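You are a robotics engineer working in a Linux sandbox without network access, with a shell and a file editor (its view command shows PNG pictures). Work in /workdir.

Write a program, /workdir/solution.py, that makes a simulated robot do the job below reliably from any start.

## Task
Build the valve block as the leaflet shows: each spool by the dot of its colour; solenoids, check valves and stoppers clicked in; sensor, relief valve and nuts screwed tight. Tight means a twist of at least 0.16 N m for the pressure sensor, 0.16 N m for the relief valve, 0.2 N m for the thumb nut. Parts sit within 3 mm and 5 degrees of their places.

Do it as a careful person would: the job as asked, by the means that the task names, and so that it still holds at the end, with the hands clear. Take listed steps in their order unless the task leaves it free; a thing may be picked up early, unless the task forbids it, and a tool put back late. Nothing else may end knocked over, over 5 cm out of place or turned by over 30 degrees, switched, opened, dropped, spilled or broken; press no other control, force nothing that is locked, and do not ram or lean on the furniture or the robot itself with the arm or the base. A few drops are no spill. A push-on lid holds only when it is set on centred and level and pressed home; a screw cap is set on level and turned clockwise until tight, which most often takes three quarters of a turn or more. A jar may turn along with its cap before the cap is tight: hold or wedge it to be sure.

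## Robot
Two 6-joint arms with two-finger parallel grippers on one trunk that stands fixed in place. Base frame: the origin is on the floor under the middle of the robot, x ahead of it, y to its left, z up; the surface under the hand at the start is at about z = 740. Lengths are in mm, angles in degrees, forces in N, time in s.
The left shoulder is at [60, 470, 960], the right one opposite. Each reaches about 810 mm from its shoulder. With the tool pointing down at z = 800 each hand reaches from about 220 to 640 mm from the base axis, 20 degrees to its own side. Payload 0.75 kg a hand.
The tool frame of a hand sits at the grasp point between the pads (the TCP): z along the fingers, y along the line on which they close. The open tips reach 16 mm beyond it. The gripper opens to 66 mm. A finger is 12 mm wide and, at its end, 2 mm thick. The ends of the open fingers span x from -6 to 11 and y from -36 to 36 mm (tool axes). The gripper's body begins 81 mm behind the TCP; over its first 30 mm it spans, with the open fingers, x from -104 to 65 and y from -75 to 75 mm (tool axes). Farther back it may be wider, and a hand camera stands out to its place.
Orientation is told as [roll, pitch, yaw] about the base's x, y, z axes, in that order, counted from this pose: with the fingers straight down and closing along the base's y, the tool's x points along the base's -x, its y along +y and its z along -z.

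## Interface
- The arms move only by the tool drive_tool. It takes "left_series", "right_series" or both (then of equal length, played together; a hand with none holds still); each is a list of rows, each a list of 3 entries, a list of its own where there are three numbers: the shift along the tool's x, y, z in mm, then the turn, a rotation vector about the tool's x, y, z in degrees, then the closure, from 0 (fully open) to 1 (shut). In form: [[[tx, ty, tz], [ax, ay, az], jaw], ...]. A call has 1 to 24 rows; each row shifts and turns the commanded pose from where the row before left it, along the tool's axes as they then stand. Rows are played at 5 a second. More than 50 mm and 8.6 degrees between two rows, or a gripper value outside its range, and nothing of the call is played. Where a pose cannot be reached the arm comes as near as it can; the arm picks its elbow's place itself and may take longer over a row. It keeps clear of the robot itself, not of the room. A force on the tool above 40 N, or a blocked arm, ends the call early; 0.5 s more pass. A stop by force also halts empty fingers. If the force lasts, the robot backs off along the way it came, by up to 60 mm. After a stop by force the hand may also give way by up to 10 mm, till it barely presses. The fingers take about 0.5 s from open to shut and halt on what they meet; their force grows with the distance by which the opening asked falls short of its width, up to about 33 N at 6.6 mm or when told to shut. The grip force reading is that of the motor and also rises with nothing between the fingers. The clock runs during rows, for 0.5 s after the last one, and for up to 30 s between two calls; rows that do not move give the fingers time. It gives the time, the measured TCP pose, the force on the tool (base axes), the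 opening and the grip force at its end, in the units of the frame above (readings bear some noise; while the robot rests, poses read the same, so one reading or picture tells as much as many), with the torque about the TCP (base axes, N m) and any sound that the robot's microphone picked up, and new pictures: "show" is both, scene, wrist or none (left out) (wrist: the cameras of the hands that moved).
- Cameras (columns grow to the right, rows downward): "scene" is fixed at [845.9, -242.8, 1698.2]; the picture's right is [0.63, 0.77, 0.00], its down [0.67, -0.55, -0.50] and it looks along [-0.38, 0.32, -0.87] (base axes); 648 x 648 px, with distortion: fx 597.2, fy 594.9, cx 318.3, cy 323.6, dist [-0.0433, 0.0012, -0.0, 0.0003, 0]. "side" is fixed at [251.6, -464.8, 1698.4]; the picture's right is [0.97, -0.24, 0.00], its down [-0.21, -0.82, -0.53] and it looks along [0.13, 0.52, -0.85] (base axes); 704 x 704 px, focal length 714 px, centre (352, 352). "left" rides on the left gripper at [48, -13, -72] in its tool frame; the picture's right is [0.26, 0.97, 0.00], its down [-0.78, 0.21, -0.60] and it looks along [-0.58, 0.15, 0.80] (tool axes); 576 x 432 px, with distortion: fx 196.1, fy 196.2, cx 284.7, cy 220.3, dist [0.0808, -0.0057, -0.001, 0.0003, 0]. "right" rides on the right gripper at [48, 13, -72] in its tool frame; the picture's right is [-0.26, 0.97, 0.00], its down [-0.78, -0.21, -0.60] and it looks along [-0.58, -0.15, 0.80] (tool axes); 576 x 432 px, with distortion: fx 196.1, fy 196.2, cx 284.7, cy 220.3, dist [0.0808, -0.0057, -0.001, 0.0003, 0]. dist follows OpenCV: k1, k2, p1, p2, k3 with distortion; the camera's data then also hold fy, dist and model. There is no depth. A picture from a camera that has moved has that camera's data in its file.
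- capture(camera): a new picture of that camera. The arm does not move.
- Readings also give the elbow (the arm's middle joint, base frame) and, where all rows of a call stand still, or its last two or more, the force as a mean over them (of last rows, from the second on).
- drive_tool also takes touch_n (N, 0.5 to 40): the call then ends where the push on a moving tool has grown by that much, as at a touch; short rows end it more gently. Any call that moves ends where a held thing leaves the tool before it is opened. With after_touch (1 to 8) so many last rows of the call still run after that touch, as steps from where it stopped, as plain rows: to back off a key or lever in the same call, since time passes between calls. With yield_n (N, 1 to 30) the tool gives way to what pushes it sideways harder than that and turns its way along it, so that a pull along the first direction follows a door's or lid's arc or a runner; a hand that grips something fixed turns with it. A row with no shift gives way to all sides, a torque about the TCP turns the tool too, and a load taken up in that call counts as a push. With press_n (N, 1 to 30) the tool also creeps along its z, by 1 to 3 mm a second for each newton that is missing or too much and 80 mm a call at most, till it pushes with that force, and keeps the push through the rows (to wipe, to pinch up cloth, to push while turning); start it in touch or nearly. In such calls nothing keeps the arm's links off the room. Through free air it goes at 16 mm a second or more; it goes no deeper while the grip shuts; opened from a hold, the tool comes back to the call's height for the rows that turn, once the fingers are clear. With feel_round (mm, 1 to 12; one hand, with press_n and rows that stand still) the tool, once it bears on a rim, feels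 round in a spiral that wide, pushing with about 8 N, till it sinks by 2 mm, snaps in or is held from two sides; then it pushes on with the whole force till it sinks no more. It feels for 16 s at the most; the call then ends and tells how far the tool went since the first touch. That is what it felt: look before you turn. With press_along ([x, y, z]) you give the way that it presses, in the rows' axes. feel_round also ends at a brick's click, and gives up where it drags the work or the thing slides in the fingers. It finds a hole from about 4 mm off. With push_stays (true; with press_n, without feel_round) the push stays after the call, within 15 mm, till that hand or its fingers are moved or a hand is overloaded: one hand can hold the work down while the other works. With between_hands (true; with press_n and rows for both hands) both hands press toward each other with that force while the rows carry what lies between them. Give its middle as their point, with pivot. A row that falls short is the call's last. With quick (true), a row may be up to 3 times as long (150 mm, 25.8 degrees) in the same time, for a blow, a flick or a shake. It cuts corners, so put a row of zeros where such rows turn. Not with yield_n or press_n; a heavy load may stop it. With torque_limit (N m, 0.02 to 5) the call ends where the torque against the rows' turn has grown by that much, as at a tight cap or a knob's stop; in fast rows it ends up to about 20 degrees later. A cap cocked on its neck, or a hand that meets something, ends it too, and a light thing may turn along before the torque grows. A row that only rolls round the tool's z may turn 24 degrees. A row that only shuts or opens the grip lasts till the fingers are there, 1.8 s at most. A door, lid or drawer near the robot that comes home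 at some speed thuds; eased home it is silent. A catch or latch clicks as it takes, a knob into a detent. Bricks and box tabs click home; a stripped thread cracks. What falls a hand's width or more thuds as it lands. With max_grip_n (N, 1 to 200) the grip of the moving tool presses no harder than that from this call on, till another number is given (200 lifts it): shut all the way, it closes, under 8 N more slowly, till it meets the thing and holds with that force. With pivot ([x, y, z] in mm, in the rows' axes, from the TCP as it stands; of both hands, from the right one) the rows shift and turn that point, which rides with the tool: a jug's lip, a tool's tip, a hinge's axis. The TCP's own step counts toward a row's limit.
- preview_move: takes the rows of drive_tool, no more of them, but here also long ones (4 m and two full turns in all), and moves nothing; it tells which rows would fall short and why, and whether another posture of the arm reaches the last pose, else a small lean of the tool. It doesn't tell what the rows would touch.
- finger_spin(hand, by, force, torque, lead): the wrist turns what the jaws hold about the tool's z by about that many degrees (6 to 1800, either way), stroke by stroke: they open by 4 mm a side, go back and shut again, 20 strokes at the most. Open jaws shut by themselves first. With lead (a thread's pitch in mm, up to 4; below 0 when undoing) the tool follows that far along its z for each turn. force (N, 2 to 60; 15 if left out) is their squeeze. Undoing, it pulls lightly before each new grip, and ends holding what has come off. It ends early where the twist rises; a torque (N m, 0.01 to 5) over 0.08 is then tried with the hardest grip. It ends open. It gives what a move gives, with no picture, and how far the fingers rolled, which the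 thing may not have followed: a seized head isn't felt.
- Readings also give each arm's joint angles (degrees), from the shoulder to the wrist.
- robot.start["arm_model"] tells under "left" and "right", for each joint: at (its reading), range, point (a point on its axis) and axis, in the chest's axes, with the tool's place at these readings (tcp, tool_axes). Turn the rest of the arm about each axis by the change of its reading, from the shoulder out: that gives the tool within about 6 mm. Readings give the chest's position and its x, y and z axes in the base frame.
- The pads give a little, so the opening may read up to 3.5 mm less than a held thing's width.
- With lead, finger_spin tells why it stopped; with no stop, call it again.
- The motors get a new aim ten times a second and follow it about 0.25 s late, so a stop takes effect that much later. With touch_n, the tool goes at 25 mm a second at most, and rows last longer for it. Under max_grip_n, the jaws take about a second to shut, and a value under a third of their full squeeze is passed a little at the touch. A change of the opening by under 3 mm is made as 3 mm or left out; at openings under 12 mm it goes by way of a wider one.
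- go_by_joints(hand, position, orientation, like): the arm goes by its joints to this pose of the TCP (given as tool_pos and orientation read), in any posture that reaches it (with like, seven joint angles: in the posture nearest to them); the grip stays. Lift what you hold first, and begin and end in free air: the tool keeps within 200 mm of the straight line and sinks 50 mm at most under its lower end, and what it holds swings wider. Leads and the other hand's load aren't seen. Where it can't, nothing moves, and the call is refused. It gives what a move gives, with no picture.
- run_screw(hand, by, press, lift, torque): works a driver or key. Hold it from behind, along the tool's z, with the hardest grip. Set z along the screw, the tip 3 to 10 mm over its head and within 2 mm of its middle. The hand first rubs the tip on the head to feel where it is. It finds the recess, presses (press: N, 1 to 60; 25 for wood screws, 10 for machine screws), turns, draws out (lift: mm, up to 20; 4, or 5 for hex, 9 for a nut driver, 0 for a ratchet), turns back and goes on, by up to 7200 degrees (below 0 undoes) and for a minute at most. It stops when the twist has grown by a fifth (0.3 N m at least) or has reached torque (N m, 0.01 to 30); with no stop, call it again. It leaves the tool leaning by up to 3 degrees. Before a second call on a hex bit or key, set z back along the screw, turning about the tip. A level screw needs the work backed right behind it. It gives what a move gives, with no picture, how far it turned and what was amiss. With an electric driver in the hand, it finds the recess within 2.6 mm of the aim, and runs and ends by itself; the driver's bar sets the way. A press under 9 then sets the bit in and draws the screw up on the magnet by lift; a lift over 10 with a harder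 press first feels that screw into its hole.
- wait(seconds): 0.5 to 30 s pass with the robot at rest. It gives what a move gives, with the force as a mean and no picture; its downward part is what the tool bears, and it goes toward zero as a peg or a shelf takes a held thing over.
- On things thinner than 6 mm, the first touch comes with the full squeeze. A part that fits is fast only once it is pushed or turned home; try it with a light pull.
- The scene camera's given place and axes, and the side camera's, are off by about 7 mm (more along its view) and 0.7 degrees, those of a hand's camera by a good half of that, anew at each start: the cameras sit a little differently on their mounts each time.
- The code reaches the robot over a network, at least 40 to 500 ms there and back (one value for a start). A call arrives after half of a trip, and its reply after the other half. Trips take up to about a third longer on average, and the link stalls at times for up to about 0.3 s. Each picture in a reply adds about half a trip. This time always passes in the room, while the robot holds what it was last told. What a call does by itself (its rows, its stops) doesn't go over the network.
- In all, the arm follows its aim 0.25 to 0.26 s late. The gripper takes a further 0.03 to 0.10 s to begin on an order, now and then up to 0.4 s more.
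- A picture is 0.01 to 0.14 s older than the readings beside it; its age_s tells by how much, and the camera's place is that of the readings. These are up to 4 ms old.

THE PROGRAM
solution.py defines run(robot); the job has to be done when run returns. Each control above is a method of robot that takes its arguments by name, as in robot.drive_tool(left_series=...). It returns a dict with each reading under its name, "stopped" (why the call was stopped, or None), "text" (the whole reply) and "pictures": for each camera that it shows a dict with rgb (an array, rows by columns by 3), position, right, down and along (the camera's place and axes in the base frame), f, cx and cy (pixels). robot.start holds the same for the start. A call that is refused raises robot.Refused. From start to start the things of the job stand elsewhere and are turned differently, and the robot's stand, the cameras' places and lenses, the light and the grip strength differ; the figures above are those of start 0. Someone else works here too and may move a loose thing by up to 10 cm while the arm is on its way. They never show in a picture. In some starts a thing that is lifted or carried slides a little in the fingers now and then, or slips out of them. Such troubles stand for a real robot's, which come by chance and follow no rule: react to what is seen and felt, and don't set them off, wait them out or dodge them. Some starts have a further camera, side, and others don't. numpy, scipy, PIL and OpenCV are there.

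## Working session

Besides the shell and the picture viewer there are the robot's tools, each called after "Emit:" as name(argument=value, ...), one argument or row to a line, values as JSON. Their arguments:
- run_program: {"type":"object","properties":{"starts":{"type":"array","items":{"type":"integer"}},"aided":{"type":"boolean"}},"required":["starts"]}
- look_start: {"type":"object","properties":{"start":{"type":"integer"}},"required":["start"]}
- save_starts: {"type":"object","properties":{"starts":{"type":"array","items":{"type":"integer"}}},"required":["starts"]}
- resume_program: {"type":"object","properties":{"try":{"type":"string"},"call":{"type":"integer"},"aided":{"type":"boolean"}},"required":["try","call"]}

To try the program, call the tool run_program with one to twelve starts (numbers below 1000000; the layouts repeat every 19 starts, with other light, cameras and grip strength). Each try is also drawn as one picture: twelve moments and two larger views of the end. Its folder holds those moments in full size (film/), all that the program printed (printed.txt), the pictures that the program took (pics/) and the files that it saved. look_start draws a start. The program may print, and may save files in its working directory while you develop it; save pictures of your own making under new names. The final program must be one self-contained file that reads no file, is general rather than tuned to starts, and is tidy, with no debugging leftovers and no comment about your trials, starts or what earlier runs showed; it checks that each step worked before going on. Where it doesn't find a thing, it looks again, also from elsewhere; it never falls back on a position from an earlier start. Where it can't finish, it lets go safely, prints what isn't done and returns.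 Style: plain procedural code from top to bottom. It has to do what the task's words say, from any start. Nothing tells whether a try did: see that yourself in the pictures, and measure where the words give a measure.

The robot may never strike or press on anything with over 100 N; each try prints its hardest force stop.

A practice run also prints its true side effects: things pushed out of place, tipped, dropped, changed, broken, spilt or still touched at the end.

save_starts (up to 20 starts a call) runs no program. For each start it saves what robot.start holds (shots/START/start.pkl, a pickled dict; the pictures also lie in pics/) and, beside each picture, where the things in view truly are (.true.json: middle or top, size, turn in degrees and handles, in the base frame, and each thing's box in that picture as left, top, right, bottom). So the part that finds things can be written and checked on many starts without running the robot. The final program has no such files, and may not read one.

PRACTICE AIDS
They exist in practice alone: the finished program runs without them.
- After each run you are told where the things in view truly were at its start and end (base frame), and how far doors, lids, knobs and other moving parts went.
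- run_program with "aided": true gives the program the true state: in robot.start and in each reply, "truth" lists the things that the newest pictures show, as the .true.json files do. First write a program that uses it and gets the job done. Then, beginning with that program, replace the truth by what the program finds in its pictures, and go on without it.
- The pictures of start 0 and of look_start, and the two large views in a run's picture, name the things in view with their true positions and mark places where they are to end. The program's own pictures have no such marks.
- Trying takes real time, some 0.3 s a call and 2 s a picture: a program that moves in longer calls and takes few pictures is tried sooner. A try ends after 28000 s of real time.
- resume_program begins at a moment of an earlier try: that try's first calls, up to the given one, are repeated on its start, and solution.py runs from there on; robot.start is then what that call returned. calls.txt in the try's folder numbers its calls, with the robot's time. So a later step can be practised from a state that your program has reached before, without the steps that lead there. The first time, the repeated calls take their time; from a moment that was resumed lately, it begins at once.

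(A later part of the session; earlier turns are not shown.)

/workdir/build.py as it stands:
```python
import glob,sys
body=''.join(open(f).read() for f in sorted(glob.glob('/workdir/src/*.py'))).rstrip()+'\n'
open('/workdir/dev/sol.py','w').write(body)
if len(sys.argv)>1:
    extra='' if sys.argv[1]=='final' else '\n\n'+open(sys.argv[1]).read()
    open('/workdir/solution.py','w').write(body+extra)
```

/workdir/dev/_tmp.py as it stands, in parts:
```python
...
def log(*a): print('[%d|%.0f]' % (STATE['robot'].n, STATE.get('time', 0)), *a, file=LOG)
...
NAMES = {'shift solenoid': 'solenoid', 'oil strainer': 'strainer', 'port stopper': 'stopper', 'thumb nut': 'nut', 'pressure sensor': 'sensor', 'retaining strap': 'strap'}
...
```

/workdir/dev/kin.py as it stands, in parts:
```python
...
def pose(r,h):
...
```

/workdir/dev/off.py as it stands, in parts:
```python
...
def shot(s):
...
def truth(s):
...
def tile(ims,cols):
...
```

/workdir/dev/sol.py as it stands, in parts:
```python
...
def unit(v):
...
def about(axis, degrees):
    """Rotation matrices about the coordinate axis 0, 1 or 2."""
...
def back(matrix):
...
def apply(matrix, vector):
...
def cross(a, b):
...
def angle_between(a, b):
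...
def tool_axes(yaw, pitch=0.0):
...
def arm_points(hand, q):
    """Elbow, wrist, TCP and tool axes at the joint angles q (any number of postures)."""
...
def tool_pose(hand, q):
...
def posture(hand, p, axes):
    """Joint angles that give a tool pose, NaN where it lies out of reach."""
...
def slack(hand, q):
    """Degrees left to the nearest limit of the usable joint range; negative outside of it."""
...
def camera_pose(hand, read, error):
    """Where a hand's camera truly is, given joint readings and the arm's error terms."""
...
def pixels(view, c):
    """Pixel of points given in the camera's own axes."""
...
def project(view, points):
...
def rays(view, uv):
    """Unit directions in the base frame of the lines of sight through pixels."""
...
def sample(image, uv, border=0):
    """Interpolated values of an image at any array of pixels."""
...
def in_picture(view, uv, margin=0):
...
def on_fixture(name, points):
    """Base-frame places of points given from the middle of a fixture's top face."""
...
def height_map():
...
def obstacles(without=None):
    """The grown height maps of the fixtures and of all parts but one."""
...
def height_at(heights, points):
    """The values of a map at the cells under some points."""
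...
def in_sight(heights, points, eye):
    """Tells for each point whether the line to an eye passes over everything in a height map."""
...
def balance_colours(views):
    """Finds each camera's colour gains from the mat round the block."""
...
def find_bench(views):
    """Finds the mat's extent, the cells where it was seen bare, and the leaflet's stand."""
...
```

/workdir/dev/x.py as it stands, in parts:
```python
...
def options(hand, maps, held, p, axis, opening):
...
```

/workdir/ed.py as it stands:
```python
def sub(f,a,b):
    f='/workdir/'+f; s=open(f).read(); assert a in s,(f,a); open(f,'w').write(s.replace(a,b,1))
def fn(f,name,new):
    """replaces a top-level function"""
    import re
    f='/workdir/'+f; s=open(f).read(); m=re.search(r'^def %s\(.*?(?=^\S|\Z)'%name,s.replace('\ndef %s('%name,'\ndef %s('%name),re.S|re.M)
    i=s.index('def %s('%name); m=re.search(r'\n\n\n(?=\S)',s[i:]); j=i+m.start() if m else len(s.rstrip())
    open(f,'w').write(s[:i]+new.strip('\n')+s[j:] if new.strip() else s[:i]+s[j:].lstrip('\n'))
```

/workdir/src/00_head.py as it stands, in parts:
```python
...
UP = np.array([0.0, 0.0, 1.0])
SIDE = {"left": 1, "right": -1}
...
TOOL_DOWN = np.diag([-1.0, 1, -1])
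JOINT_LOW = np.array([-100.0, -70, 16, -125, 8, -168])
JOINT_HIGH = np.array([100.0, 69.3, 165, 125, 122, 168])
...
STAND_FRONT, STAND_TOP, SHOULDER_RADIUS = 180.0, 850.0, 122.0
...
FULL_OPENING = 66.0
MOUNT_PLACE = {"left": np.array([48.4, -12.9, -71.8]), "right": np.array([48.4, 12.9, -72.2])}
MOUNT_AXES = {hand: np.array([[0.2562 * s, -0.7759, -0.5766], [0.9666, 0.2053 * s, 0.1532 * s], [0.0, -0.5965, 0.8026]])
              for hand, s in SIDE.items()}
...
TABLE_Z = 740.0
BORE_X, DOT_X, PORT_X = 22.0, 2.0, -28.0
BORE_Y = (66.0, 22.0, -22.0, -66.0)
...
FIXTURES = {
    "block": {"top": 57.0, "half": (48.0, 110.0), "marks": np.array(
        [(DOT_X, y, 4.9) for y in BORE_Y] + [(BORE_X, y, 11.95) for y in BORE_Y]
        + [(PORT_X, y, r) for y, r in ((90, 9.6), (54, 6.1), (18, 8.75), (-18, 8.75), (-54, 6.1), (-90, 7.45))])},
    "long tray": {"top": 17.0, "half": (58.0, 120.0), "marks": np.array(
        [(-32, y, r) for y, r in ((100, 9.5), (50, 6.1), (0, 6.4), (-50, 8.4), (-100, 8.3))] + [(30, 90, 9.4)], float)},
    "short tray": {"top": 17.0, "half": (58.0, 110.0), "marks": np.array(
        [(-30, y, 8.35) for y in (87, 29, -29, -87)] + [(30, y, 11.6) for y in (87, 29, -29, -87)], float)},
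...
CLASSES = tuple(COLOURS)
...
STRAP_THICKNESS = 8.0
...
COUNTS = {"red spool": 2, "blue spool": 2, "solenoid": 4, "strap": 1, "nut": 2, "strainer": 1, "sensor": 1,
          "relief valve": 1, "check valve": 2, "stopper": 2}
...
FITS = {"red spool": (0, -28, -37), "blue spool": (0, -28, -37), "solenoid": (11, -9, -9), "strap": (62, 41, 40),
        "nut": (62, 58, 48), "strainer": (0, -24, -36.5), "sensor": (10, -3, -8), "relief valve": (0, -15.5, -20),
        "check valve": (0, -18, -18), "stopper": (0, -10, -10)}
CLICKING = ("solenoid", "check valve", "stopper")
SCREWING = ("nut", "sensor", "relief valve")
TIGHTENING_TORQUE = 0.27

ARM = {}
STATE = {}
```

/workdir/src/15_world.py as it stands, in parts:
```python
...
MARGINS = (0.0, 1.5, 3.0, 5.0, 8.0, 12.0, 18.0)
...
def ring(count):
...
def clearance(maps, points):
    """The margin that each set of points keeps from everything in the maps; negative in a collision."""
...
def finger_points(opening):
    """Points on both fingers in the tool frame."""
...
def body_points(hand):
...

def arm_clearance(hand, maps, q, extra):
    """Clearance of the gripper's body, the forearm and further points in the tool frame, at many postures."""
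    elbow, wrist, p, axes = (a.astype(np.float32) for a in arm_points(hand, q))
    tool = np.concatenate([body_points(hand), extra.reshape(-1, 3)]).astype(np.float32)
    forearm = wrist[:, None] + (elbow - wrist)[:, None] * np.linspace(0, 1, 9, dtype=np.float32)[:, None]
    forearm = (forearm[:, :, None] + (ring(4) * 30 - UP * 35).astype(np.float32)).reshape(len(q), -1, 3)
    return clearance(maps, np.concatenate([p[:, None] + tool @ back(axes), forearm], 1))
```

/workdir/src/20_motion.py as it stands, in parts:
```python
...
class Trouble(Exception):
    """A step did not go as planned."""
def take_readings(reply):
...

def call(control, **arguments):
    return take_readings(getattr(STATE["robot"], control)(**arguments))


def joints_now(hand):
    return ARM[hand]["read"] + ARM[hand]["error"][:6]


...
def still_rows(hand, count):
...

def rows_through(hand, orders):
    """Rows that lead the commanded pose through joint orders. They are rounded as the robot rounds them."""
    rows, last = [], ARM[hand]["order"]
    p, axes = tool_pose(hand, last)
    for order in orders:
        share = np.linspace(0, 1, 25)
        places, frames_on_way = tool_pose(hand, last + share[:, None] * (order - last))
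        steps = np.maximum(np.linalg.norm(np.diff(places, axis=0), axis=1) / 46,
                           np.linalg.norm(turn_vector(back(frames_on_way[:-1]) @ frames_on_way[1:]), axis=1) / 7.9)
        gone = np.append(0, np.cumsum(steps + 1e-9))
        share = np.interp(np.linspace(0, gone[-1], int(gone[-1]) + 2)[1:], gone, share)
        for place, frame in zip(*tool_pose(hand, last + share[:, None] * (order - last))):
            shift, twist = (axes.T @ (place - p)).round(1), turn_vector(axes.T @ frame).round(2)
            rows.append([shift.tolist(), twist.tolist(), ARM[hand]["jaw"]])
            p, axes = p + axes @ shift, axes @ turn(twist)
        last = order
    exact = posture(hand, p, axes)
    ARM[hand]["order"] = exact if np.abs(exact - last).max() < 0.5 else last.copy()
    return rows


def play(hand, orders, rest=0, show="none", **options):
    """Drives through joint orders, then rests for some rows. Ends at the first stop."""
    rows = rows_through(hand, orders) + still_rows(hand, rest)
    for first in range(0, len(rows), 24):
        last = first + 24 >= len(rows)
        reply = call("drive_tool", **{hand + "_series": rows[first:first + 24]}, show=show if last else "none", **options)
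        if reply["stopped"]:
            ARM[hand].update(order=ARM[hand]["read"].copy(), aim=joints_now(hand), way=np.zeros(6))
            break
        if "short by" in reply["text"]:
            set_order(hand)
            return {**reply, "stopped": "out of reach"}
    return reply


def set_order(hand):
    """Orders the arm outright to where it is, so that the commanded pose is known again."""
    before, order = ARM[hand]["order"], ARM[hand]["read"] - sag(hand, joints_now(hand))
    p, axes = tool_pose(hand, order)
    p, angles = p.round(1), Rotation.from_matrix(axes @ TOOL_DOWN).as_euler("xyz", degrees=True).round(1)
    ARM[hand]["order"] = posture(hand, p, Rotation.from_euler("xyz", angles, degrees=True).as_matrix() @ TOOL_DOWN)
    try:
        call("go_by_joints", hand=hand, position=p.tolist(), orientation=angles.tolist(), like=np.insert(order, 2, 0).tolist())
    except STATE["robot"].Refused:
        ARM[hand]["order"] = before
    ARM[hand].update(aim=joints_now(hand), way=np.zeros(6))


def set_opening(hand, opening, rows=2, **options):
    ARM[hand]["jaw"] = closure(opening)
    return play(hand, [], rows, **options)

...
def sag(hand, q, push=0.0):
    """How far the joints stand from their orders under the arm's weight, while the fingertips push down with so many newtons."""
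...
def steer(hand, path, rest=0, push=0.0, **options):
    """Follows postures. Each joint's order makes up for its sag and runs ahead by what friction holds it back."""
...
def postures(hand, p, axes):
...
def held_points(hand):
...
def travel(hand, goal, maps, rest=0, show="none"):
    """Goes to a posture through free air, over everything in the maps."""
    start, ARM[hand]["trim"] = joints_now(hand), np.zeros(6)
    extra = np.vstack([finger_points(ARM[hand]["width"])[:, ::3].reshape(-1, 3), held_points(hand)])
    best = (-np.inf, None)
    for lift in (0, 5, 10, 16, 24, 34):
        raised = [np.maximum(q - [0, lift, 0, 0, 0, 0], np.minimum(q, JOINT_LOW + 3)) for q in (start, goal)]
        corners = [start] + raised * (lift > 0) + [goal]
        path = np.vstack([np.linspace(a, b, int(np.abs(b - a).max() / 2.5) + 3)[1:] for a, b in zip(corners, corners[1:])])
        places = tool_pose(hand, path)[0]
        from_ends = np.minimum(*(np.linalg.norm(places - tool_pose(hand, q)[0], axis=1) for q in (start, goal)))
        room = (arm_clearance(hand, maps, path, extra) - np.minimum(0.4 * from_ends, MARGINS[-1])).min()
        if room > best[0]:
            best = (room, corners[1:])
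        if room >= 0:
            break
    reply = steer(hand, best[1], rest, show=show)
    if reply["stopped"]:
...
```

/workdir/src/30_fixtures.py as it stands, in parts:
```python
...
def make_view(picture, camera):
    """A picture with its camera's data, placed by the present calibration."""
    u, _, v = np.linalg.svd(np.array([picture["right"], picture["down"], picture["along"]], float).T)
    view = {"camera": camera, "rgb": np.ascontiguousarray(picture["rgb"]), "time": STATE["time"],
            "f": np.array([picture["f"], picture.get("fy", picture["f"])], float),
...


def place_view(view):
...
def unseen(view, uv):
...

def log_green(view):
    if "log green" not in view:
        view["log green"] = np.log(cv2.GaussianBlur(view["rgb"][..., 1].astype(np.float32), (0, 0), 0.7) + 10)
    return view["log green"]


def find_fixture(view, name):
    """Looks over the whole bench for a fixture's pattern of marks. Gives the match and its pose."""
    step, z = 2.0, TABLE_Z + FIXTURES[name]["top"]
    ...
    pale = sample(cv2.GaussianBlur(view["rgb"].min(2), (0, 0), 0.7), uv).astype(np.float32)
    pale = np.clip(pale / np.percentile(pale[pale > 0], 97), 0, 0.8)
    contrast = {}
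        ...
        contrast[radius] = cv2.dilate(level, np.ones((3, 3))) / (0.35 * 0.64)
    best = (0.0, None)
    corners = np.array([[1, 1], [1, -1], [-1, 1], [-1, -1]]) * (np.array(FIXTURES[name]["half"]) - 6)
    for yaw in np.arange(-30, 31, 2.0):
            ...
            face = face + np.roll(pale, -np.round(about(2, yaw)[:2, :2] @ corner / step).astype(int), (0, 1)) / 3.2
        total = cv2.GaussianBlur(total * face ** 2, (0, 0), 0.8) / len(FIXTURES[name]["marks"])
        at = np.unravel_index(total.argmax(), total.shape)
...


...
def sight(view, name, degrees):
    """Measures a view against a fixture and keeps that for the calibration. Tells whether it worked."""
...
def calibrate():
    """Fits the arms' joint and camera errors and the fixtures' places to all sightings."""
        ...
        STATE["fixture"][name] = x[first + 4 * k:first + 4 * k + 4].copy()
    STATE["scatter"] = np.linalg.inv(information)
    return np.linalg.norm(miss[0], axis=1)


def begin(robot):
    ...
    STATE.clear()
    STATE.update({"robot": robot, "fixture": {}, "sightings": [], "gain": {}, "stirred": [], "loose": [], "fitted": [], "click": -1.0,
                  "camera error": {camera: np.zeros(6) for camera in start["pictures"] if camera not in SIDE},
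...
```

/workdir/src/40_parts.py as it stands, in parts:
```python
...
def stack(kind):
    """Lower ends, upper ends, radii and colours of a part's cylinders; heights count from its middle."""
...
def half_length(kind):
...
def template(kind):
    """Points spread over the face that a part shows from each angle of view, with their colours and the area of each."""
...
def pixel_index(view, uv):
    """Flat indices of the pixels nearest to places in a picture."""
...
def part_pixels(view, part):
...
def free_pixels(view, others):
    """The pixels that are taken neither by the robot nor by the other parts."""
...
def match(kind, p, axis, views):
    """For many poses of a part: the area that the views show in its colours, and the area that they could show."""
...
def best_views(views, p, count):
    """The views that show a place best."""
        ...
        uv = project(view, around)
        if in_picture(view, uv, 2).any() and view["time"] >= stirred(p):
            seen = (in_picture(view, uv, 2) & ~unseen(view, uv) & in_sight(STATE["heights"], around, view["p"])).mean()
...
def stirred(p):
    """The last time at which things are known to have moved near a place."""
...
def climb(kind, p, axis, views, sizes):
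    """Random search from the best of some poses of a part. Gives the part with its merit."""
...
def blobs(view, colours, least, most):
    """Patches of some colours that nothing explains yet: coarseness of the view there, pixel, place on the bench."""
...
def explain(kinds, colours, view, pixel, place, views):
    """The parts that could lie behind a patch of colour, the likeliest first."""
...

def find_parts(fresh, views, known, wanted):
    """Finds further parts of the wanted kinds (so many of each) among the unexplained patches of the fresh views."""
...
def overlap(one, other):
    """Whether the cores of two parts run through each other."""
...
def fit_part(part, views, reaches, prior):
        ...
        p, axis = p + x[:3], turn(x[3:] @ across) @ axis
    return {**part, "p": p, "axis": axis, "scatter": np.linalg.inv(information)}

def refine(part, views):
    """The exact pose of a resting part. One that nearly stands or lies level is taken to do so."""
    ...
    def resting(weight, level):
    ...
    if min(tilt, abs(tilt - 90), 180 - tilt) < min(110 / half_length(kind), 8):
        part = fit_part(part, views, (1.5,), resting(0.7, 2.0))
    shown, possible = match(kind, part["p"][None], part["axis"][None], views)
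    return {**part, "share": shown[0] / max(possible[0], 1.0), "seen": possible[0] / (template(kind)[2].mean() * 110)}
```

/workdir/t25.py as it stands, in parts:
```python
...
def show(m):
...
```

```bash
cd /workdir; ls shots | tr '\n' ' '; cat > t35.py <<'EOF'
from dev.off import *
import os
ext=[]
for s in sorted(map(int,os.listdir('shots'))):
    d=shot(s); T=truth(s); out=[]
    for c,p in d['pictures'].items():
        v=make_view(p,c); sc,pose=find_fixture(v,'block'); out.append('%s %.2f %s'%(c[:2],sc,pose[[0,1,3]].round().astype(int).tolist() if pose is not None else ''))
    print(s,' | '.join(out))
EOF
python3 build.py; python3 t35.py
```

```text
0 1 10 11 12 13 14 15 16 17 18 2 3 4 5 6 7 8 9 0 sc 0.99 [446, 100, 0] | ri 0.50 [434, 94, 2] | le 0.41 [444, 122, -2] | si 0.30 [440, 96, 2]
1 sc 0.56 [488, 48, 0] | ri 0.18 [496, -158, 2] | le 0.18 [472, 220, 0] | si 0.33 [478, 34, 0]
2 sc 0.85 [444, -114, 0] | ri 0.34 [442, -96, -6] | le 0.20 [454, 78, 0] | si 0.53 [448, -90, -2]
3 sc 0.71 [508, 134, 0] | ri 0.11 [496, 20, 12] | le 0.57 [482, 140, 0] | si 0.69 [510, 126, 0]
4 sc 0.25 [406, -152, -4] | ri 0.95 [388, -168, -4] | le 0.50 [396, -144, 2] | si 0.99 [400, -142, 0]
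5 sc 0.63 [440, 206, 0] | ri 0.26 [434, 158, -2] | le 0.77 [446, 214, 2] | si 0.57 [454, 180, 0]
6 sc 0.76 [442, 104, 0] | ri 0.20 [442, 86, 0] | le 0.38 [436, 108, 0] | si 0.83 [456, 104, 0]
7 sc 0.63 [508, -52, 0] | ri 0.17 [464, -236, -10] | le 0.34 [486, 28, 0] | si 0.87 [492, -46, 0]
8 sc 0.86 [428, 102, 0] | ri 0.27 [434, 54, -2] | le 0.50 [440, 90, -4] | si 0.46 [444, 106, 0]
9 sc 0.64 [488, 14, 0] | ri 0.18 [526, -236, 0] | le 0.38 [500, 60, 4] | si 0.97 [488, 48, 0]
10 sc 0.97 [458, -204, 0] | ri 0.57 [426, -218, 0] | le 0.20 [466, 84, -4] | si 0.40 [458, -206, 0]
11 sc 0.94 [442, 88, 0] | ri 0.16 [424, -140, -4] | le 0.50 [442, 114, -2] | si 0.18 [452, -224, 0]
12 sc 0.56 [440, 74, 0] | ri 0.23 [450, 110, -2] | le 0.17 [448, 206, 0] | si 0.91 [442, 104, 0]
13 sc 0.97 [446, -204, 0] | ri 0.38 [434, -196, 6] | le 0.28 [420, -188, 2] | si 0.75 [438, -206, 0]
14 sc 0.53 [442, 78, 0] | ri 0.19 [460, -114, -4] | le 0.29 [448, 98, 2] | si 0.84 [442, 82, 0]
15 sc 0.80 [444, 14, 0] | ri 0.25 [430, 10, 4] | le 0.22 [432, 122, 2] | si 0.89 [436, -8, 0]
16 sc 0.97 [446, -104, 0] | ri 0.40 [452, -106, -2] | le 0.63 [430, -100, 0] | si 0.40 [438, -84, 0]
17 sc 0.85 [446, -90, 0] | ri 0.81 [440, -94, 0] | le 0.19 [480, 92, -2] | si 0.79 [446, -106, 0]
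18 sc 0.91 [444, 104, 0] | ri 0.17 [392, -144, -2] | le 0.38 [432, 150, 6] | si 0.37 [442, 108, 2]
```

```bash
cd /workdir; cp -r src /tmp/src_v1; cat > e_1.py <<'EOF'
from ed import *
# ---- motion
fn('src/20_motion.py','call','''
def call(control, **arguments):
    try:
        return take_readings(getattr(STATE["robot"], control)(**arguments))
    except STATE["robot"].Refused as refusal:
        raise Trouble("the robot refused a call: %s" % refusal)
''')
sub('src/20_motion.py','def rows_through(hand, orders):','def rows_through(hand, orders, pace):')
sub('src/20_motion.py','''axis=1) / 7.9)
''','''axis=1) / 7.9) / pace
''')
fn('src/20_motion.py','play','''
def play(hand, orders, rest=0, show="none", pause=0, **options):
    """Drives through joint orders, with some rows at rest before and after them. Ends at the first stop."""
    rows = still_rows(hand, pause) + rows_through(hand, orders, 3 if options.get("quick") else 1) + still_rows(hand, rest)
    for first in range(0, len(rows), 24):
        last = first + 24 >= len(rows)
        reply = call("drive_tool", **{hand + "_series": rows[first:first + 24]}, show=show if last else "none", **options)
        if reply["stopped"] or "short by" in reply["text"]:
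            set_order(hand)
            return {**reply, "stopped": reply["stopped"] or "out of reach"}
    return reply
''')
fn('src/20_motion.py','set_order','''
def set_order(hand):
    """Orders the arm outright to where it is, so that the commanded pose is known again."""
    order = ARM[hand]["read"] - sag(hand, joints_now(hand))
    for order in (order, np.clip(order, JOINT_LOW + 1, JOINT_HIGH - 1), ARM[hand]["read"]):
        p, axes = tool_pose(hand, order)
        p, angles = p.round(1), Rotation.from_matrix(axes @ TOOL_DOWN).as_euler("xyz", degrees=True).round(1)
        exact = posture(hand, p, Rotation.from_euler("xyz", angles, degrees=True).as_matrix() @ TOOL_DOWN)
        try:
            call("go_by_joints", hand=hand, position=p.tolist(), orientation=angles.tolist(), like=np.insert(order, 2, 0).tolist())
        except Trouble:
            continue
        ARM[hand]["order"] = exact if np.abs(exact - order).max() < 1 else order
        break
    ARM[hand].update(aim=joints_now(hand), way=np.zeros(6))
''')
fn('src/20_motion.py','glide','')
fn('src/20_motion.py','travel','''
def route(hand, goal, maps):
    """The corners of the roomiest way to a posture over everything in the maps."""
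    start, best = joints_now(hand), (-np.inf, None)
    extra = np.vstack([finger_points(ARM[hand]["width"])[:, ::3].reshape(-1, 3), held_points(hand)])
    for lift in (0, 5, 10, 16, 24, 34):
        raised = [np.maximum(q - [0, lift, 0, 0, 0, 0], np.minimum(q, JOINT_LOW + 3)) for q in (start, goal)]
        corners = [start] + raised * (lift > 0) + [goal]
        path = np.vstack([np.linspace(a, b, int(np.abs(b - a).max() / 2.5) + 3)[1:] for a, b in zip(corners, corners[1:])])
        places = tool_pose(hand, path)[0]
        from_ends = np.minimum(*(np.linalg.norm(places - tool_pose(hand, q)[0], axis=1) for q in (start, goal)))
        room = (arm_clearance(hand, maps, path, extra) - np.minimum(0.4 * from_ends, MARGINS[-1])).min()
        if room > best[0]:
            best = (room, corners[1:])
        if room >= 0:
            break
    return best[1]


def travel(hand, goal, maps, rest=0, show="none"):
    """Goes to a posture through free air."""
    ARM[hand]["trim"] = np.zeros(6)
    reply = steer(hand, route(hand, goal, maps), rest, show=show)
    if reply["stopped"] == "out of reach":
        reply = steer(hand, route(hand, goal, maps), rest, show=show)
    if reply["stopped"]:
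        raise Trouble("the arm was stopped on its way: " + str(reply["stopped"]))
    return reply
''')
# ---- world
fn('src/15_world.py','arm_clearance','''
def arm_clearance(hand, maps, q, extra):
    """Clearance of the gripper's body, the forearm and further points in the tool frame, at many postures."""
    tool, rooms = np.concatenate([body_points(hand), extra.reshape(-1, 3)]).astype(np.float32), []
    for some in np.array_split(q, len(q) // 200 + 1):
        elbow, wrist, p, axes = (a.astype(np.float32) for a in arm_points(hand, some))
        forearm = wrist[:, None] + (elbow - wrist)[:, None] * np.linspace(0, 1, 9, dtype=np.float32)[:, None]
        forearm = (forearm[:, :, None] + (ring(4) * 30 - UP * 35).astype(np.float32)).reshape(len(some), 36, 3)
        rooms.append(clearance(maps, np.concatenate([p[:, None] + tool @ back(axes), forearm], 1)))
    return np.concatenate(rooms)
''')
# ---- fixtures
sub('src/30_fixtures.py','''"rgb": np.ascontiguousarray(picture["rgb"]), "time": STATE["time"],''','''"rgb": np.ascontiguousarray(picture["rgb"]),''')
fn('src/30_fixtures.py','log_green','''
def log_green(view):
    return np.log(cv2.GaussianBlur(view["rgb"][..., 1].astype(np.float32), (0, 0), 0.7) + 10)
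''')
sub('src/30_fixtures.py','''def find_fixture(view, name):
    """Looks over the whole bench for a fixture's pattern of marks. Gives the match and its pose."""''','''def find_fixture(view, name, likely=None):
    """Looks over the whole bench for a fixture's pattern of marks, most of all near a likely place. Gives the match and its pose."""''')
sub('src/30_fixtures.py','''    best = (0.0, None)
    corners''','''    best = (-1.0, None)
    favour = 1.0 if likely is None else np.where(np.linalg.norm(grid[..., :2] - likely[:2], axis=-1) < 25, 1.0, 0.4)
    corners''')
sub('src/30_fixtures.py','''0.8) / len(FIXTURES[name]["marks"])''','''0.8) * favour / len(FIXTURES[name]["marks"])''')
sub('src/30_fixtures.py','''pale / np.percentile(pale[pale > 0], 97)''','''pale / np.percentile(np.append(pale[pale > 0], 1), 97)''')
sub('src/30_fixtures.py','''"gain": {}, "stirred": [], "loose": [], "fitted": [], "click": -1.0,''','''"gain": {}, "lens": {}, "loose": [], "fitted": [], "click": -1.0,
                  "counts": dict(COUNTS), "last seen": {}, "looks": [], "random": np.random.default_rng(0),''')
sub('src/30_fixtures.py','''    STATE["scatter"] = np.linalg.inv(information)
''','')
sub('src/00_head.py','''"long tray": {"top": 17.0,''','''"long tray": {"top": 17.0, "likely": (45, -280, 0),''')
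sub('src/00_head.py','''"short tray": {"top": 17.0,''','''"short tray": {"top": 17.0, "likely": (45, 275, 0),''')
sub('src/00_head.py','"nut": (62, 58, 48)','"nut": (62, 57, 47.5)')
sub('src/00_head.py','''SCREWING = ("nut", "sensor", "relief valve")
''','''# The degrees by which a threaded part is turned, and the height at which its thread takes.
THREADS = {"nut": (2130, 55), "sensor": (1080, -3.5), "relief valve": (1060, -15.5)}
''')
# ---- parts
fn('src/40_parts.py','stirred','')
sub('src/40_parts.py','''.any() and view["time"] >= stirred(p):''','''.any():''')
EOF
python3 e_1.py; python3 - <<'EOF'
import json,glob
import numpy as np
R=[]
import sys; sys.path.insert(0,'/workdir')
from dev.off import *
Bs={0:(445,100),1:(495,50),2:(445,-100),3:(495,150),4:(395,-150),5:(445,200),6:(445,100),7:(495,-50),8:(445,100),9:(495,50),10:(445,-200),11:(445,100),12:(445,100),13:(445,-200),14:(445,100),15:(445,0),16:(445,-100),17:(445,-100),18:(445,100)}
for s in range(19):
    T=truth(s); P=np.array([t['centre'] for t in T]); B=Bs[s]
    print(s,len(T),'x',P[:,0].min(),P[:,0].max()-B[0],'y',P[:,1].min()-B[1],P[:,1].max()-B[1],'abs',P[:,1].min(),P[:,1].max(), sorted({t['name'] for t in T}-set(NAMES)-set(COUNTS)))
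EOF
```

```text
0 16 x 277.0 230.0 y -400.0 386.0 abs -300.0 486.0 []
1 16 x 350.0 196.0 y -430.0 462.0 abs -380.0 512.0 []
2 16 x 277.0 153.0 y -396.0 429.0 abs -496.0 329.0 []
3 16 x 304.0 139.0 y -360.0 481.0 abs -210.0 631.0 []
4 16 x 203.0 246.0 y -341.0 421.0 abs -491.0 271.0 []
5 16 x 261.0 179.0 y -448.0 269.0 abs -248.0 469.0 []
6 16 x 314.0 257.0 y -438.0 456.0 abs -338.0 556.0 []
7 16 x 306.0 176.0 y -388.0 443.0 abs -438.0 393.0 []
8 16 x 291.0 119.0 y -405.0 429.0 abs -305.0 529.0 []
9 16 x 324.0 246.0 y -409.0 390.0 abs -359.0 440.0 []
10 16 x 267.0 263.0 y -332.0 456.0 abs -532.0 256.0 []
11 16 x 292.0 190.0 y -445.0 488.0 abs -345.0 588.0 []
12 16 x 264.0 176.0 y -391.0 377.0 abs -291.0 477.0 []
13 16 x 268.0 193.0 y -307.0 459.0 abs -507.0 259.0 []
14 16 x 303.0 133.0 y -437.0 415.0 abs -337.0 515.0 []
15 16 x 260.0 190.0 y -278.0 423.0 abs -278.0 423.0 []
16 16 x 293.0 167.0 y -448.0 383.0 abs -548.0 283.0 []
17 16 x 269.0 223.0 y -435.0 428.0 abs -535.0 328.0 []
18 16 x 263.0 180.0 y -464.0 448.0 abs -364.0 548.0 []
```

```bash
cd /workdir; grep -n "put_in <[a-z]* solenoid" runs/018_start0/log.txt | cut -c1-130; n=$(grep -n "= False" runs/018_start0/log.txt | cut -d: -f1 | tr '\n' ' '); echo $n; awk '/lead_in [a-z]* solenoid/{f=1} f{print} /  = (True|False)/{f=0}' runs/018_start0/log.txt | cut -c1-140
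```

```text
23:[15|306] put_in <left solenoid [280. 328. 753.] b-53 cost 1/5 -> seat [471.  79. 820.]>
102:[69|404] put_in <left solenoid [366. 692. 757.] b38 cost 3/8 -> seat [471. 123. 820.]>
198:[136|526] put_in <left solenoid [375. 606. 756.] b38 cost 5/16 -> seat [471.  35. 820.]>
180
```

```bash
cd /workdir; sed -n '23,40p;198,220p' runs/018_start0/log.txt | cut -c1-160
```

```text
[15|306] put_in <left solenoid [280. 328. 753.] b-53 cost 1/5 -> seat [471.  79. 820.]>
[16|311]  . l 20 [ 17.5 -20.9  64.8] miss [-3.1  1.8 -7. ] F [-3.  4. -1.] Tz -0.03 w 26.6   true-mine [-1.7  0.1 -1. ] tilt 1 yaw -150
[16|311]  home_in left [469.4  78.5 844.5] [33.7  0.  28. ] 0.6
[17|312]   . l 1 [ 23.5 -14.3  67.4] miss [ -3.    3.  -12.9] F [-0.  1. -2.] Tz 0.00 w 26.6   true-mine [-0.6 -0.5 -0.7] tilt 2 yaw -149
[18|314]   . l 6 [ 21.4 -20.6  49.7] miss [-0.4  1.4 -3.5] F [ 2. -2.  0.] Tz 0.08 w 26.6   true-mine [-1.7 -0.1 -0.9] tilt 1 yaw -150
[19|316]   . l 4 [ 22.2 -16.9  59.1] miss [ -2.5   2.3 -10.4] F [ 1. -1. -3.] Tz 0.00 w 26.6   true-mine [-1.4  0.1 -0.3] tilt 1 yaw -149
[20|317]   . l 6 [ 20.2 -21.9  47.6] miss [-0.5  0.8 -0.1] F [ 2. -0.  0.] Tz 0.05 w 26.6   true-mine [-1.5  0.1 -0.9] tilt 2 yaw -150
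[21|319]   . l 4 [ 23.  -18.8  66.9] miss [-1.7  0.4 -2.7] F [-0. -0. -3.] Tz 0.01 w 26.6   true-mine [-1.3  0.1 -1.1] tilt 1 yaw -149
[22|321]   . l 6 [ 20.4 -23.4  48. ] miss [-0.2 -0.7  0.2] F [ 0. -0. -1.] Tz -0.01 w 26.6   true-mine [-1.8 -0.4 -0.2] tilt 2 yaw -150
[23|322]  . l 1 [ 20.4 -23.2  47.8] miss [-0.3 -0.5  0. ] F [ 1. -0. -1.] Tz -0.01 w 26.6   true-mine [-1.7 -0.6 -1. ] tilt 2 yaw -150
[23|322]  lower left [469.4  78.5 840.5] -4.5 8
[24|323]   . l 2 [ 19.8 -22.4  43.2] miss [-0.9  0.3 -0.7] F [-1.  2. -0.] Tz -0.01 w 26.6   true-mine [-1.1 -0.4 -0.4] tilt 2 yaw -150
[25|324]   . l 2 [ 21.4 -23.1  40.8] miss [ 0.7 -0.3  1.6] F [-2.  2.  0.] Tz -0.12 w 26.6   true-mine [-1.8 -0.7 -1.1] tilt 2 yaw -150
[26|325]   . l 2 [ 21.1 -22.8  38.8] miss [ 0.6 -0.   1.7] F [-2.  1.  0.] Tz -0.14 w 26.6   true-mine [-1.6  0.1 -1.1] tilt 2 yaw -150
[26|325]   = -4.9 
[26|325]  lower left [469.4  78.5 840.5] -13 32 5
[27|326]   . l 2 [ 21.1 -22.7  36.8] miss [0.5 0.  3. ] F [-2.  1.  1.] Tz -0.11 w 26.6   true-mine [-1.5 -0.  -1. ] tilt 2 yaw -150
[28|327]   . l 2 [ 21.4 -22.5  36.4] miss [1.  0.1 4.9] F [-3.  3.  4.] Tz -0.16 w 26.6   true-mine [-0.9 -0.2 -0.6] tilt 1 yaw -150
[136|526] put_in <left solenoid [375. 606. 756.] b38 cost 5/16 -> seat [471.  35. 820.]>
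[137|532]  . l 24 [ 42.3   5.7 288.7] miss [ 19.9  63.9 218.7] F [-3.  1. -2.] Tz -0.02 w 26.9   true-mine [0.5 1.8 0.2] tilt 31 yaw 87
[138|534]  . l 8 [ 18.5 -58.6  64.5] miss [-3.9 -0.4 -5.5] F [-2.  2. -2.] Tz -0.01 w 26.9   true-mine [0.  1.3 0.6] tilt 1 yaw 99
[138|534]  home_in left [471.1  43.  842.7] [-19.6   0.   37.9] 0.6
[139|535]   . l 1 [ 27.6 -46.9  69.9] miss [-2.4  3.4 -8.3] F [-0.  0. -2.] Tz 0.00 w 26.9   true-mine [-0.2  1.6  0.2] tilt 1 yaw 101
[140|537]   . l 6 [ 23.1 -56.4  53.2] miss [-0.6  0.7  1.8] F [-0.  1.  7.] Tz 0.07 w 26.9   true-mine [-0.8  1.2 -0.2] tilt 0 yaw 100
[141|538]   . l 4 [ 23.6 -50.8  57.3] miss [ -4.    2.4 -10.2] F [-0.  1. -3.] Tz -0.01 w 26.9   true-mine [-0.1  1.4  0.8] tilt 1 yaw 100
[142|540]   . l 6 [ 25.8 -57.   52.6] miss [3.4 1.3 6.6] F [-2.  5. 12.] Tz 0.09 w 26.9   true-mine [-0.5  0.8  0.3] tilt 1 yaw 100
[143|542]   . l 4 [ 27.  -52.8  64.9] miss [-0.5  0.4 -2.6] F [ 0. -0. -2.] Tz -0.02 w 26.9   true-mine [0.2 1.6 1.1] tilt 1 yaw 100
[144|544]   . l 6 [ 25.7 -57.8  52.6] miss [3.3 0.5 6.6] F [-4.  6. 15.] Tz 0.09 w 26.9   true-mine [-0.4  1.6  0.3] tilt 1 yaw 100
[145|545]   . l 4 [ 26.7 -53.2  65.5] miss [-0.9 -0.  -2. ] F [-0. -0. -3.] Tz -0.02 w 26.6   true-mine [-0.4  0.9  0.6] tilt 2 yaw 100
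[146|547]   . l 7 [ 21.7 -59.6  42.3] miss [-0.7 -1.4 -3.7] F [ 0.  1. 13.] Tz 0.28 w 26.6   true-mine [-0.3  1.3  0.8] tilt 1 yaw 99
[147|549]   . l 4 [ 26.6 -53.4  66.7] miss [-1.  -0.3 -0.8] F [ 1. -0. -4.] Tz -0.02 w 26.6   true-mine [-0.2  1.2  0.3] tilt 1 yaw 100
[148|551]   . l 7 [ 21.6 -58.7  44.2] miss [-0.8 -0.4 -1.8] F [ 1. -0. 10.] Tz 0.17 w 26.6   true-mine [-0.2  1.4  0.8] tilt 1 yaw 99
[149|553]   . l 4 [ 27.  -52.3  66.1] miss [-0.6  0.9 -1.4] F [ 0. -0. -4.] Tz -0.05 w 26.6   true-mine [0.3 1.1 0.9] tilt 1 yaw 100
[150|554]   . l 6 [ 21.5 -59.5  44.1] miss [-0.9 -1.3 -1.9] F [ 1. -0. 10.] Tz 0.19 w 26.9   true-mine [-0.1  1.3  0.9] tilt 1 yaw 100
[151|556]  . l 1 [ 21.3 -59.3  43.7] miss [-1.1 -1.  -2.3] F [ 1. -0. 11.] Tz 0.15 w 26.9   true-mine [0.1 1.  1.4] tilt 1 yaw 99
[151|556]  lower left [471.1  43.  838.7] -4.5 8
[152|557]   . l 2 [ 21.3 -59.3  43.7] miss [-1.1 -1.1  4. ] F [-3.  1. 15.] Tz 0.40 w 26.9   true-mine [0.1 1.  1.4] tilt 1 yaw 99
[153|558]   . l 2 [ 21.8 -59.5  43.9] miss [-0.6 -1.3  4.3] F [-5.  2. 20.] Tz 0.46 w 26.9   true-mine [-0.4  1.3  0.1] tilt 1 yaw 99
[154|559]   . l 2 [ 21.7 -59.5  43.5] miss [-0.7 -1.3  3.7] F [-4.  1. 24.] Tz 0.56 w 26.9   true-mine [-0.3  1.3  0.5] tilt 1 yaw 99
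[154|559]   = 1.5 
[154|559]  feel_for_hole left [471.1  43.  838.7] 10
```

```bash
cd /workdir; cat > e_2.py <<'EOF'
from ed import *
fn('src/40_parts.py','find_parts','''
def find_parts(views, known, wanted, doubtful=(), centre=np.zeros(3), reach=np.inf):
    """Finds further parts of the wanted kinds (so many of each) among the unexplained patches near a place."""
    wanted, found, doubtful = dict(wanted), [], list(doubtful)
    for view in views:
        free_pixels(view, known)

    def accept(part):
        wanted[part["kind"]] -= 1
        found.append(part)
        for view in views:
            if in_picture(view, project(view, part["p"]), -150):
                view["free"] &= part_pixels(view, part) == 0
        for other in doubtful:
            if np.linalg.norm(other["p"] - part["p"]) < half_length(part["kind"]) + 80:
                other.update(climb(other["kind"], other["p"][None], other["axis"][None], other["views"], ()))

    for names, least, most in ((("blue",), 900, 1e5), (("orange",), 50, 900), (("blue",), 50, 2000), (("plum", "red"), 50, 1200),
                               (("yellow", "brass"), 50, 1500), (("black",), 170, 2500)):
        colours, tried = [CLASSES.index(name) for name in names], []
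        kinds = [kind for kind in wanted if np.isin(stack(kind)[3], colours).any() and (kind == "strap") == (least > 500)]
        if not any(wanted[kind] > 0 for kind in kinds):
            continue
        seeds = [(view,) + blob for view in views for blob in blobs(view, colours, least, most)
                 if np.linalg.norm(blob[2][:2] - centre[:2]) < reach]
        for view, _, pixel, place in sorted(seeds, key=lambda seed: seed[1]):
            open_kinds = [kind for kind in kinds if wanted[kind] > 0]
            ray = rays(view, pixel)
            again = sum(np.linalg.norm(cross(spot - view["p"], ray)) < 14 for spot in tried)
            if not open_kinds or not view["free"].take(pixel_index(view, pixel)) or again > 1:
                continue
            options = explain(open_kinds, colours, view, pixel, place, views)
            tried.append(options[0]["p"] if options else place)
            if options and options[0]["share"] > 0.45 and len(options[0]["views"]) > 1 and not any(
                    overlap(options[0], other) for other in known + found):
                accept(options[0])
            else:
                doubtful += options
    for _ in range(len(doubtful)):
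        doubtful.sort(key=lambda part: part["merit"] * max(part["share"], 0) * (len(part["views"]) > 1 or 0.6))
        part = doubtful.pop()
        if part["share"] > 0.2 and wanted[part["kind"]] > 0 and not any(overlap(part, other) for other in known + found):
            accept(part)
    return found
''')
sub('src/40_parts.py','resting(0.7, 2.0)','resting(4.0, 2.0)')
sub('src/40_parts.py','''    shown, possible = match(kind, part["p"][None], part["axis"][None], views)
    return {**part, "share": shown[0] / max(possible[0], 1.0), "seen": possible[0] / (template(kind)[2].mean() * 110)}
''','''    return rated(part, views)


def rated(part, views):
    """A part with the share of it that looks right in some views, and how much of it they could show."""
    shown, possible = match(part["kind"], part["p"][None], part["axis"][None], views)
    return {**part, "share": shown[0] / max(possible[0], 1.0), "seen": possible[0] / (template(part["kind"])[2].mean() * 110)}
''')
sub('src/40_parts.py','''    return {**part, "p": p, "axis": axis, "scatter": np.linalg.inv(information)}''','''    return {**part, "p": p, "axis": axis}''')
EOF
python3 e_2.py
cat > src/55_looking.py <<'EOF'


# ---------------------------------------------------------------- looking with the hands

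def park_posture(hand):
    return posture(hand, np.array([300.0, SIDE[hand] * 560, 1020]), tool_axes(0))


def park(hand):
    if np.abs(joints_now(hand) - park_posture(hand)).max() > 8:
        travel(hand, park_posture(hand), obstacles())


def take_turn(hand):
    """Gets the other arm out of the way."""
    for other in SIDE:
        if other != hand:
            park(other)


def hand_view(hand, reply):
    return make_view(reply["pictures"][hand], hand)


def view_from(hand, q, maps):
    take_turn(hand)
    ARM[hand]["jaw"] = 0.0
    return hand_view(hand, travel(hand, q, maps, 2, "wrist"))


def lofty_maps():
    """Maps for moving about while not all parts are known."""
    return np.maximum(obstacles(), np.float32(TABLE_Z + 105))


def look_postures(hand, target, maps, distances):
    """Postures in free air from which a hand's camera sees a place ahead of the open fingers, and where the camera is then."""
    yaw, pitch, distance = (a.ravel() for a in np.meshgrid(np.arange(-180, 180, 15.0), np.arange(-50, 51, 10.0), distances))
    axes = np.concatenate([tool_axes(yaw, pitch)] + [tool_axes(yaw, pitch * 0.5) @ about(0, roll) for roll in (-25, 25)])
    eye = target - apply(axes, np.tile(distance, 3)[:, None] * (MOUNT_AXES[hand] @ unit([0, -0.5, 1])))
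    q = posture(hand, eye - axes @ MOUNT_PLACE[hand], axes)
    good = np.nonzero((slack(hand, q) > 3) & (q[:, 4] > 20) & (eye[:, 2] - target[2] > 0.5 * np.tile(distance, 3)))[0]
    good = good[in_sight(STATE["heights"], target + UP * 4, eye[good])]
    if len(good):
        good = good[arm_clearance(hand, maps, q[good], finger_points(FULL_OPENING)[:, ::2]) >= MARGINS[-1]]
    return q[good], eye[good]


def find_block():
    """Looks for the block with every camera, before and after the arms make way. Gives the fixed cameras' views."""
    views = [make_view(picture, camera) for camera, picture in STATE["robot"].start["pictures"].items()]
    for hand in SIDE:
        set_order(hand)
        steer(hand, [park_posture(hand)])
    fixed = [make_view(call("capture", camera=camera)["pictures"][camera], camera) for camera in STATE["camera error"]]
    found = [find_fixture(view, "block") for view in views + fixed]
    for hand, side in SIDE.items():
        if max(score for score, _ in found) < 0.45:
            for y in (280, 60):
                reply = steer(hand, [posture(hand, np.array([340.0, side * y, 1000]), tool_axes(0))], 2, show="wrist")
                found.append(find_fixture(hand_view(hand, reply), "block"))
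            steer(hand, [park_posture(hand)])
    STATE["fixture"]["block"] = max(found, key=lambda option: option[0])[1]
    if any([sight(view, "block", 3) for view in fixed]):
        calibrate()
    STATE["heights"] = height_map()
    return fixed


def unlike_postures(hand, target, count):
    """Postures for looking at a place that differ as much as may be, the plainest first."""
    q = look_postures(hand, target, lofty_maps(), (200, 260))[0]
    q = q[(slack(hand, q) > 6) & (np.abs(q[:, 5]) < 130) & (np.abs(q[:, 3]) < 75)]
    chosen = [q[np.abs(q[:, 3:] - [0, 80, 0]).sum(1).argmin()]] if len(q) else []
    for _ in range(count - 1 if len(q) else 0):
        chosen.append(q[np.min([np.linalg.norm((q - other) * [1, 2, 1, 1, 1, 0.5], axis=1) for other in chosen], 0).argmax()])
    return chosen


def sight_fixtures(view, degrees):
    return any([sight(view, name, degrees) for name, pose in STATE["fixture"].items() if in_picture(view, project(view, pose[:3]), 20)])


def calibrate_arm(hand, tray, views):
    """Learns an arm's errors from pictures of the block and of the tray on its side, which it adds to the views."""
    sightings = 0
    for name, count in (("block", 5), (tray, 2)):
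        if name not in STATE["fixture"]:
            likely = on_fixture("block", FIXTURES[name]["likely"])
            STATE["fixture"][name] = max((find_fixture(view, name, likely) for view in views), key=lambda option: option[0])[1]
        options = unlike_postures(hand, STATE["fixture"][name][:3], count + 4)
        planned = options[:1] + sorted(options[1:count], key=lambda q: q[5])
        for k, q in enumerate(planned + options[count:]):
            if k < count or sightings < 4:
                views.append(view_from(hand, q, lofty_maps()))
                if sight_fixtures(views[-1], 10 if sightings < 1 else 5 if sightings < 4 else 3):
                    sightings += 1
                    calibrate()
        if sightings < 3:
            raise Trouble("the block could not be made out")
        ARM[hand]["calibrated"] = True
        for view in views:
            place_view(view)
    STATE["lens"][hand] = {name: views[-1][name] for name in ("rgb", "f", "centre", "dist", "hidden")}


def bench_spots():
    """Places all over the bench where a part could be."""
    (low, high), block = STATE["bench"], STATE["fixture"]["block"]
    xs, ys = np.arange(STAND_FRONT + 20, block[0] + 290, 40), np.arange(block[1] - 560, block[1] + 561, 40)
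    spots = np.stack(np.meshgrid(xs, ys, [0.0]), -1).reshape(-1, 3)
    spots[:, 2] = height_at(STATE["heights"], spots) + 12
    return spots[(spots[:, 2] < block[2] + 14) & (spots[:, :2] > low).all(1) & (spots[:, :2] < high).all(1)]


def shows(hand, p, axes, spots):
    """How well a hand's camera shows some spots from each of many poses, from 0 to 0.6."""
    lens, way = STATE["lens"][hand], (spots - p[:, None]).astype(np.float32)
    uv, distance = pixels(lens, way @ axes.astype(np.float32)), np.linalg.norm(way, axis=2)
    good = in_picture(lens, uv, 15) & ~unseen(lens, uv) & (way[..., 2] < -0.5 * distance)
    for rise in (12, 26, 42):
        passed = spots + way * (rise / np.minimum(way[..., 2:], -1))
        good &= passed[..., 2] > height_at(STATE["heights"], passed)
    return 0.6 * good * np.clip((480 - distance) / 220, 0, 1)


def sweep(spots, count, least, views=()):
    """Takes up to so many pictures, till each spot is shown from two sides or little more is to be gained."""
    maps, options, chosen, need = lofty_maps(), {}, {hand: [] for hand in SIDE}, np.ones(len(spots))
    for view in views:
        if view["camera"] in SIDE:
            need *= 1 - shows(view["camera"], view["p"][None], view["axes"][None], spots)[0]
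    for hand, side in SIDE.items():
        x, y, yaw, pitch = STATE["random"].uniform([220, -150, -180, -30], [680, 720, 180, 25], (1500, 4)).T
        q = posture(hand, np.column_stack([x, y * side, 0 * x + TABLE_Z + 165]), tool_axes(yaw, pitch))
        q = q[(slack(hand, q) > 5) & (np.abs(q[:, 5]) < 110)]
        q = q[arm_clearance(hand, maps, q, finger_points(FULL_OPENING)[:, ::2]) >= MARGINS[-1]]
        options[hand] = q, shows(hand, *camera_pose(hand, q - ARM[hand]["error"][:6], ARM[hand]["error"]), spots)
    for _ in range(count):
        gain, k, hand = max((gains.max(), gains.argmax(), hand) for hand in SIDE for gains in [options[hand][1] @ need ** 2])
        if gain > least:
            chosen[hand].append(options[hand][0][k])
            need *= 1 - options[hand][1][k]
    fresh = []
    for hand in sorted(SIDE, key=lambda hand: -np.abs(joints_now(hand) - park_posture(hand)).max()):
        for _ in range(len(chosen[hand])):
            nearest = np.argmin([np.abs(q - joints_now(hand)).max() for q in chosen[hand]])
            fresh.append(view_from(hand, chosen[hand].pop(nearest), maps))
    return fresh


def dot_colour(views, y):
    place, redness = on_fixture("block", [DOT_X, y, 0]), 0.0
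    for view in best_views(views, place, 5):
        red, _, blue = sample(view["rgb"], project(view, place + ring(6) * 2)).mean(0) * STATE["gain"][view["camera"]]
        redness += (red - blue) / (red + blue + 1)
    return "red" if redness > 0 else "blue"


def survey():
    """Calibrates the arms and finds the fixtures, the dots' colours and the parts."""
    views = find_block()
    for hand, tray in (("left", "short tray"), ("right", "long tray")):
        calibrate_arm(hand, tray, views)
    balance_colours(views)
    find_bench(views)
    fresh = sweep(bench_spots(), 10, 3.5, views)
    for view in fresh + [view for view in views if view["camera"] not in SIDE]:
        sight_fixtures(view, 1 if view["camera"] in SIDE else 3)
    calibrate()
    views += fresh
    for view in views:
        place_view(view)
    balance_colours(views)
    find_bench(views)
    STATE["dots"] = {y: dot_colour(views, y) + " spool" for y in BORE_Y}
    STATE["counts"].update({kind: list(STATE["dots"].values()).count(kind) for kind in ("red spool", "blue spool")})
    add_parts(views, ["strap"])
    for strap in STATE["loose"]:
        if strap["p"][2] > TABLE_Z + 12:
            STATE["rest"] = np.append(strap["p"] - UP * STRAP_THICKNESS / 2, STATE["fixture"]["block"][3])
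            STATE["heights"] = height_map()
    for view in views:
        view.pop("evidence", None)
    add_parts(views, COUNTS)


# ---------------------------------------------------------------- keeping track of the parts

def of_kind(parts, kind):
    return [part for part in parts if part["kind"] == kind]


def but(parts, *left_out):
    return [part for part in parts if not any(part is other for other in left_out)]


def still_to_fit(kind):
    return STATE["counts"][kind] - len(of_kind(STATE["fitted"], kind))


def forget(part):
    STATE["loose"] = but(STATE["loose"], part)
    STATE["last seen"][part["kind"]] = part["p"]


def measure(part, views, others):
    """A part fitted anew to some views; a squat one is tried in all the ways in which it can rest."""
    kind, views = part["kind"], [free_pixels(view, others) for view in views]
    axes = [part["axis"]] + ([UP, -UP] + list(ring(6)) if kind in ("nut", "stopper") else [])
    options = [climb(kind, part["p"][None], axis[None], views, (2, 1.5, 1, 0.5)) for axis in axes]
    best = max(options, key=lambda option: option["merit"])
    new = refine(best, views)
    if abs(new["axis"][2]) > 0.985:
        new["axis"] = UP * np.sign(new["axis"][2])
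    return {**new, "views": views}


def add_parts(views, kinds, doubtful=(), centre=np.zeros(3), reach=np.inf):
    """Adds to the loose parts what some views show near a place. Of a kind that has too many, the least sure go."""
    loose, whole = STATE["loose"], np.isinf(reach)
    wanted = {kind: 0 for kind in COUNTS}
    wanted.update({kind: still_to_fit(kind) - sum(whole or part["sure"] for part in of_kind(loose, kind)) for kind in kinds})
    found = find_parts(views, loose + STATE["fitted"], wanted, doubtful, centre, reach)
    for part in found:
        new = measure(part, part["views"], but(loose + STATE["fitted"] + found, part))
        lacking = still_to_fit(new["kind"]) > len(of_kind(STATE["loose"], new["kind"]))
        if new["share"] > (0.2 if lacking else 0.55):
            STATE["loose"] = STATE["loose"] + [{"kind": new["kind"], "p": new["p"], "axis": new["axis"], "share": new["share"], "sure": False}]
    for kind in kinds:
        ranked = sorted(of_kind(STATE["loose"], kind), key=lambda part: -part["share"] - part["sure"] - (np.linalg.norm(part["p"] - centre) < reach))
        STATE["loose"] = but(STATE["loose"], *ranked[still_to_fit(kind):])


def review(views, centre, reach=75.0):
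    """Brings the loose parts near a place up to date from close views."""
    doubtful, dropped = [], []
    for part in sorted(STATE["loose"], key=lambda part: np.linalg.norm(part["p"] - centre)):
        near = best_views(views, part["p"], 4)
        if np.linalg.norm(part["p"][:2] - centre[:2]) < reach and near:
            new = measure(part, near, but(STATE["loose"] + STATE["fitted"], part))
            if new["seen"] > 0.25 and new["share"] > 0.55:
                if len(near) > 1 or not part["sure"]:
                    part.update(p=new["p"], axis=new["axis"], share=new["share"], sure=len(near) > 1)
            elif new["seen"] > 0.25:
                forget(part)
                doubtful.append(new)
                dropped.append(part)
    known = list(STATE["loose"])
    add_parts(views, COUNTS, doubtful, centre, reach + 90 * bool(dropped))
    for new in but(STATE["loose"], *known):
        for old in of_kind(dropped, new["kind"]):
            if np.linalg.norm(old["p"] - new["p"]) < 15:
                old.update(new)
                STATE["loose"] = but(STATE["loose"], new, old) + [old]


def look_from_aside(hand, part, eyes, next_q):
    """A picture of a part that adds the most to those from some places."""
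    q, eye = look_postures(hand, part["p"], obstacles(part), (150, 190, 240))
    if not len(q):
        return []
    toward = eye - part["p"]
    cost = (sum(np.maximum(50 - angle_between(toward, other - part["p"]), 0) for other in eyes) + np.linalg.norm(toward, axis=1) / 4
            + np.abs(q - next_q).max(1) / 6 + np.abs(angle_between(toward, part["axis"]) - 90) / 3)
    return [view_from(hand, q[cost.argmin()], obstacles())]


def inspect(part):
    """Looks at a part from two sides with the hand that comes closer."""
    views = []
    for hand in sorted(SIDE, key=lambda hand: np.linalg.norm(STATE["shoulder"][hand] - part["p"])) * 2:
        for _ in range(2 - len(views)):
            views += look_from_aside(hand, part, [view["p"] for view in views], joints_now(hand))
    review(views, part["p"])
    STATE["looks"] = views


def search(kind):
    """Looks for a missing part, first round the place where it was last, then all over the bench."""
    spots, last = bench_spots(), STATE["last seen"].pop(kind, None)
    STATE["looks"] = []
    if last is not None:
        views = sweep(spots[np.linalg.norm(spots[:, :2] - last[:2], axis=1) < 150], 4, 1.0)
        add_parts(views, COUNTS, (), last, 220)
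    if len(of_kind(STATE["loose"], kind)) < still_to_fit(kind):
        add_parts(sweep(spots, 16, 2.0), COUNTS)
EOF
```

```text
(no output)
```

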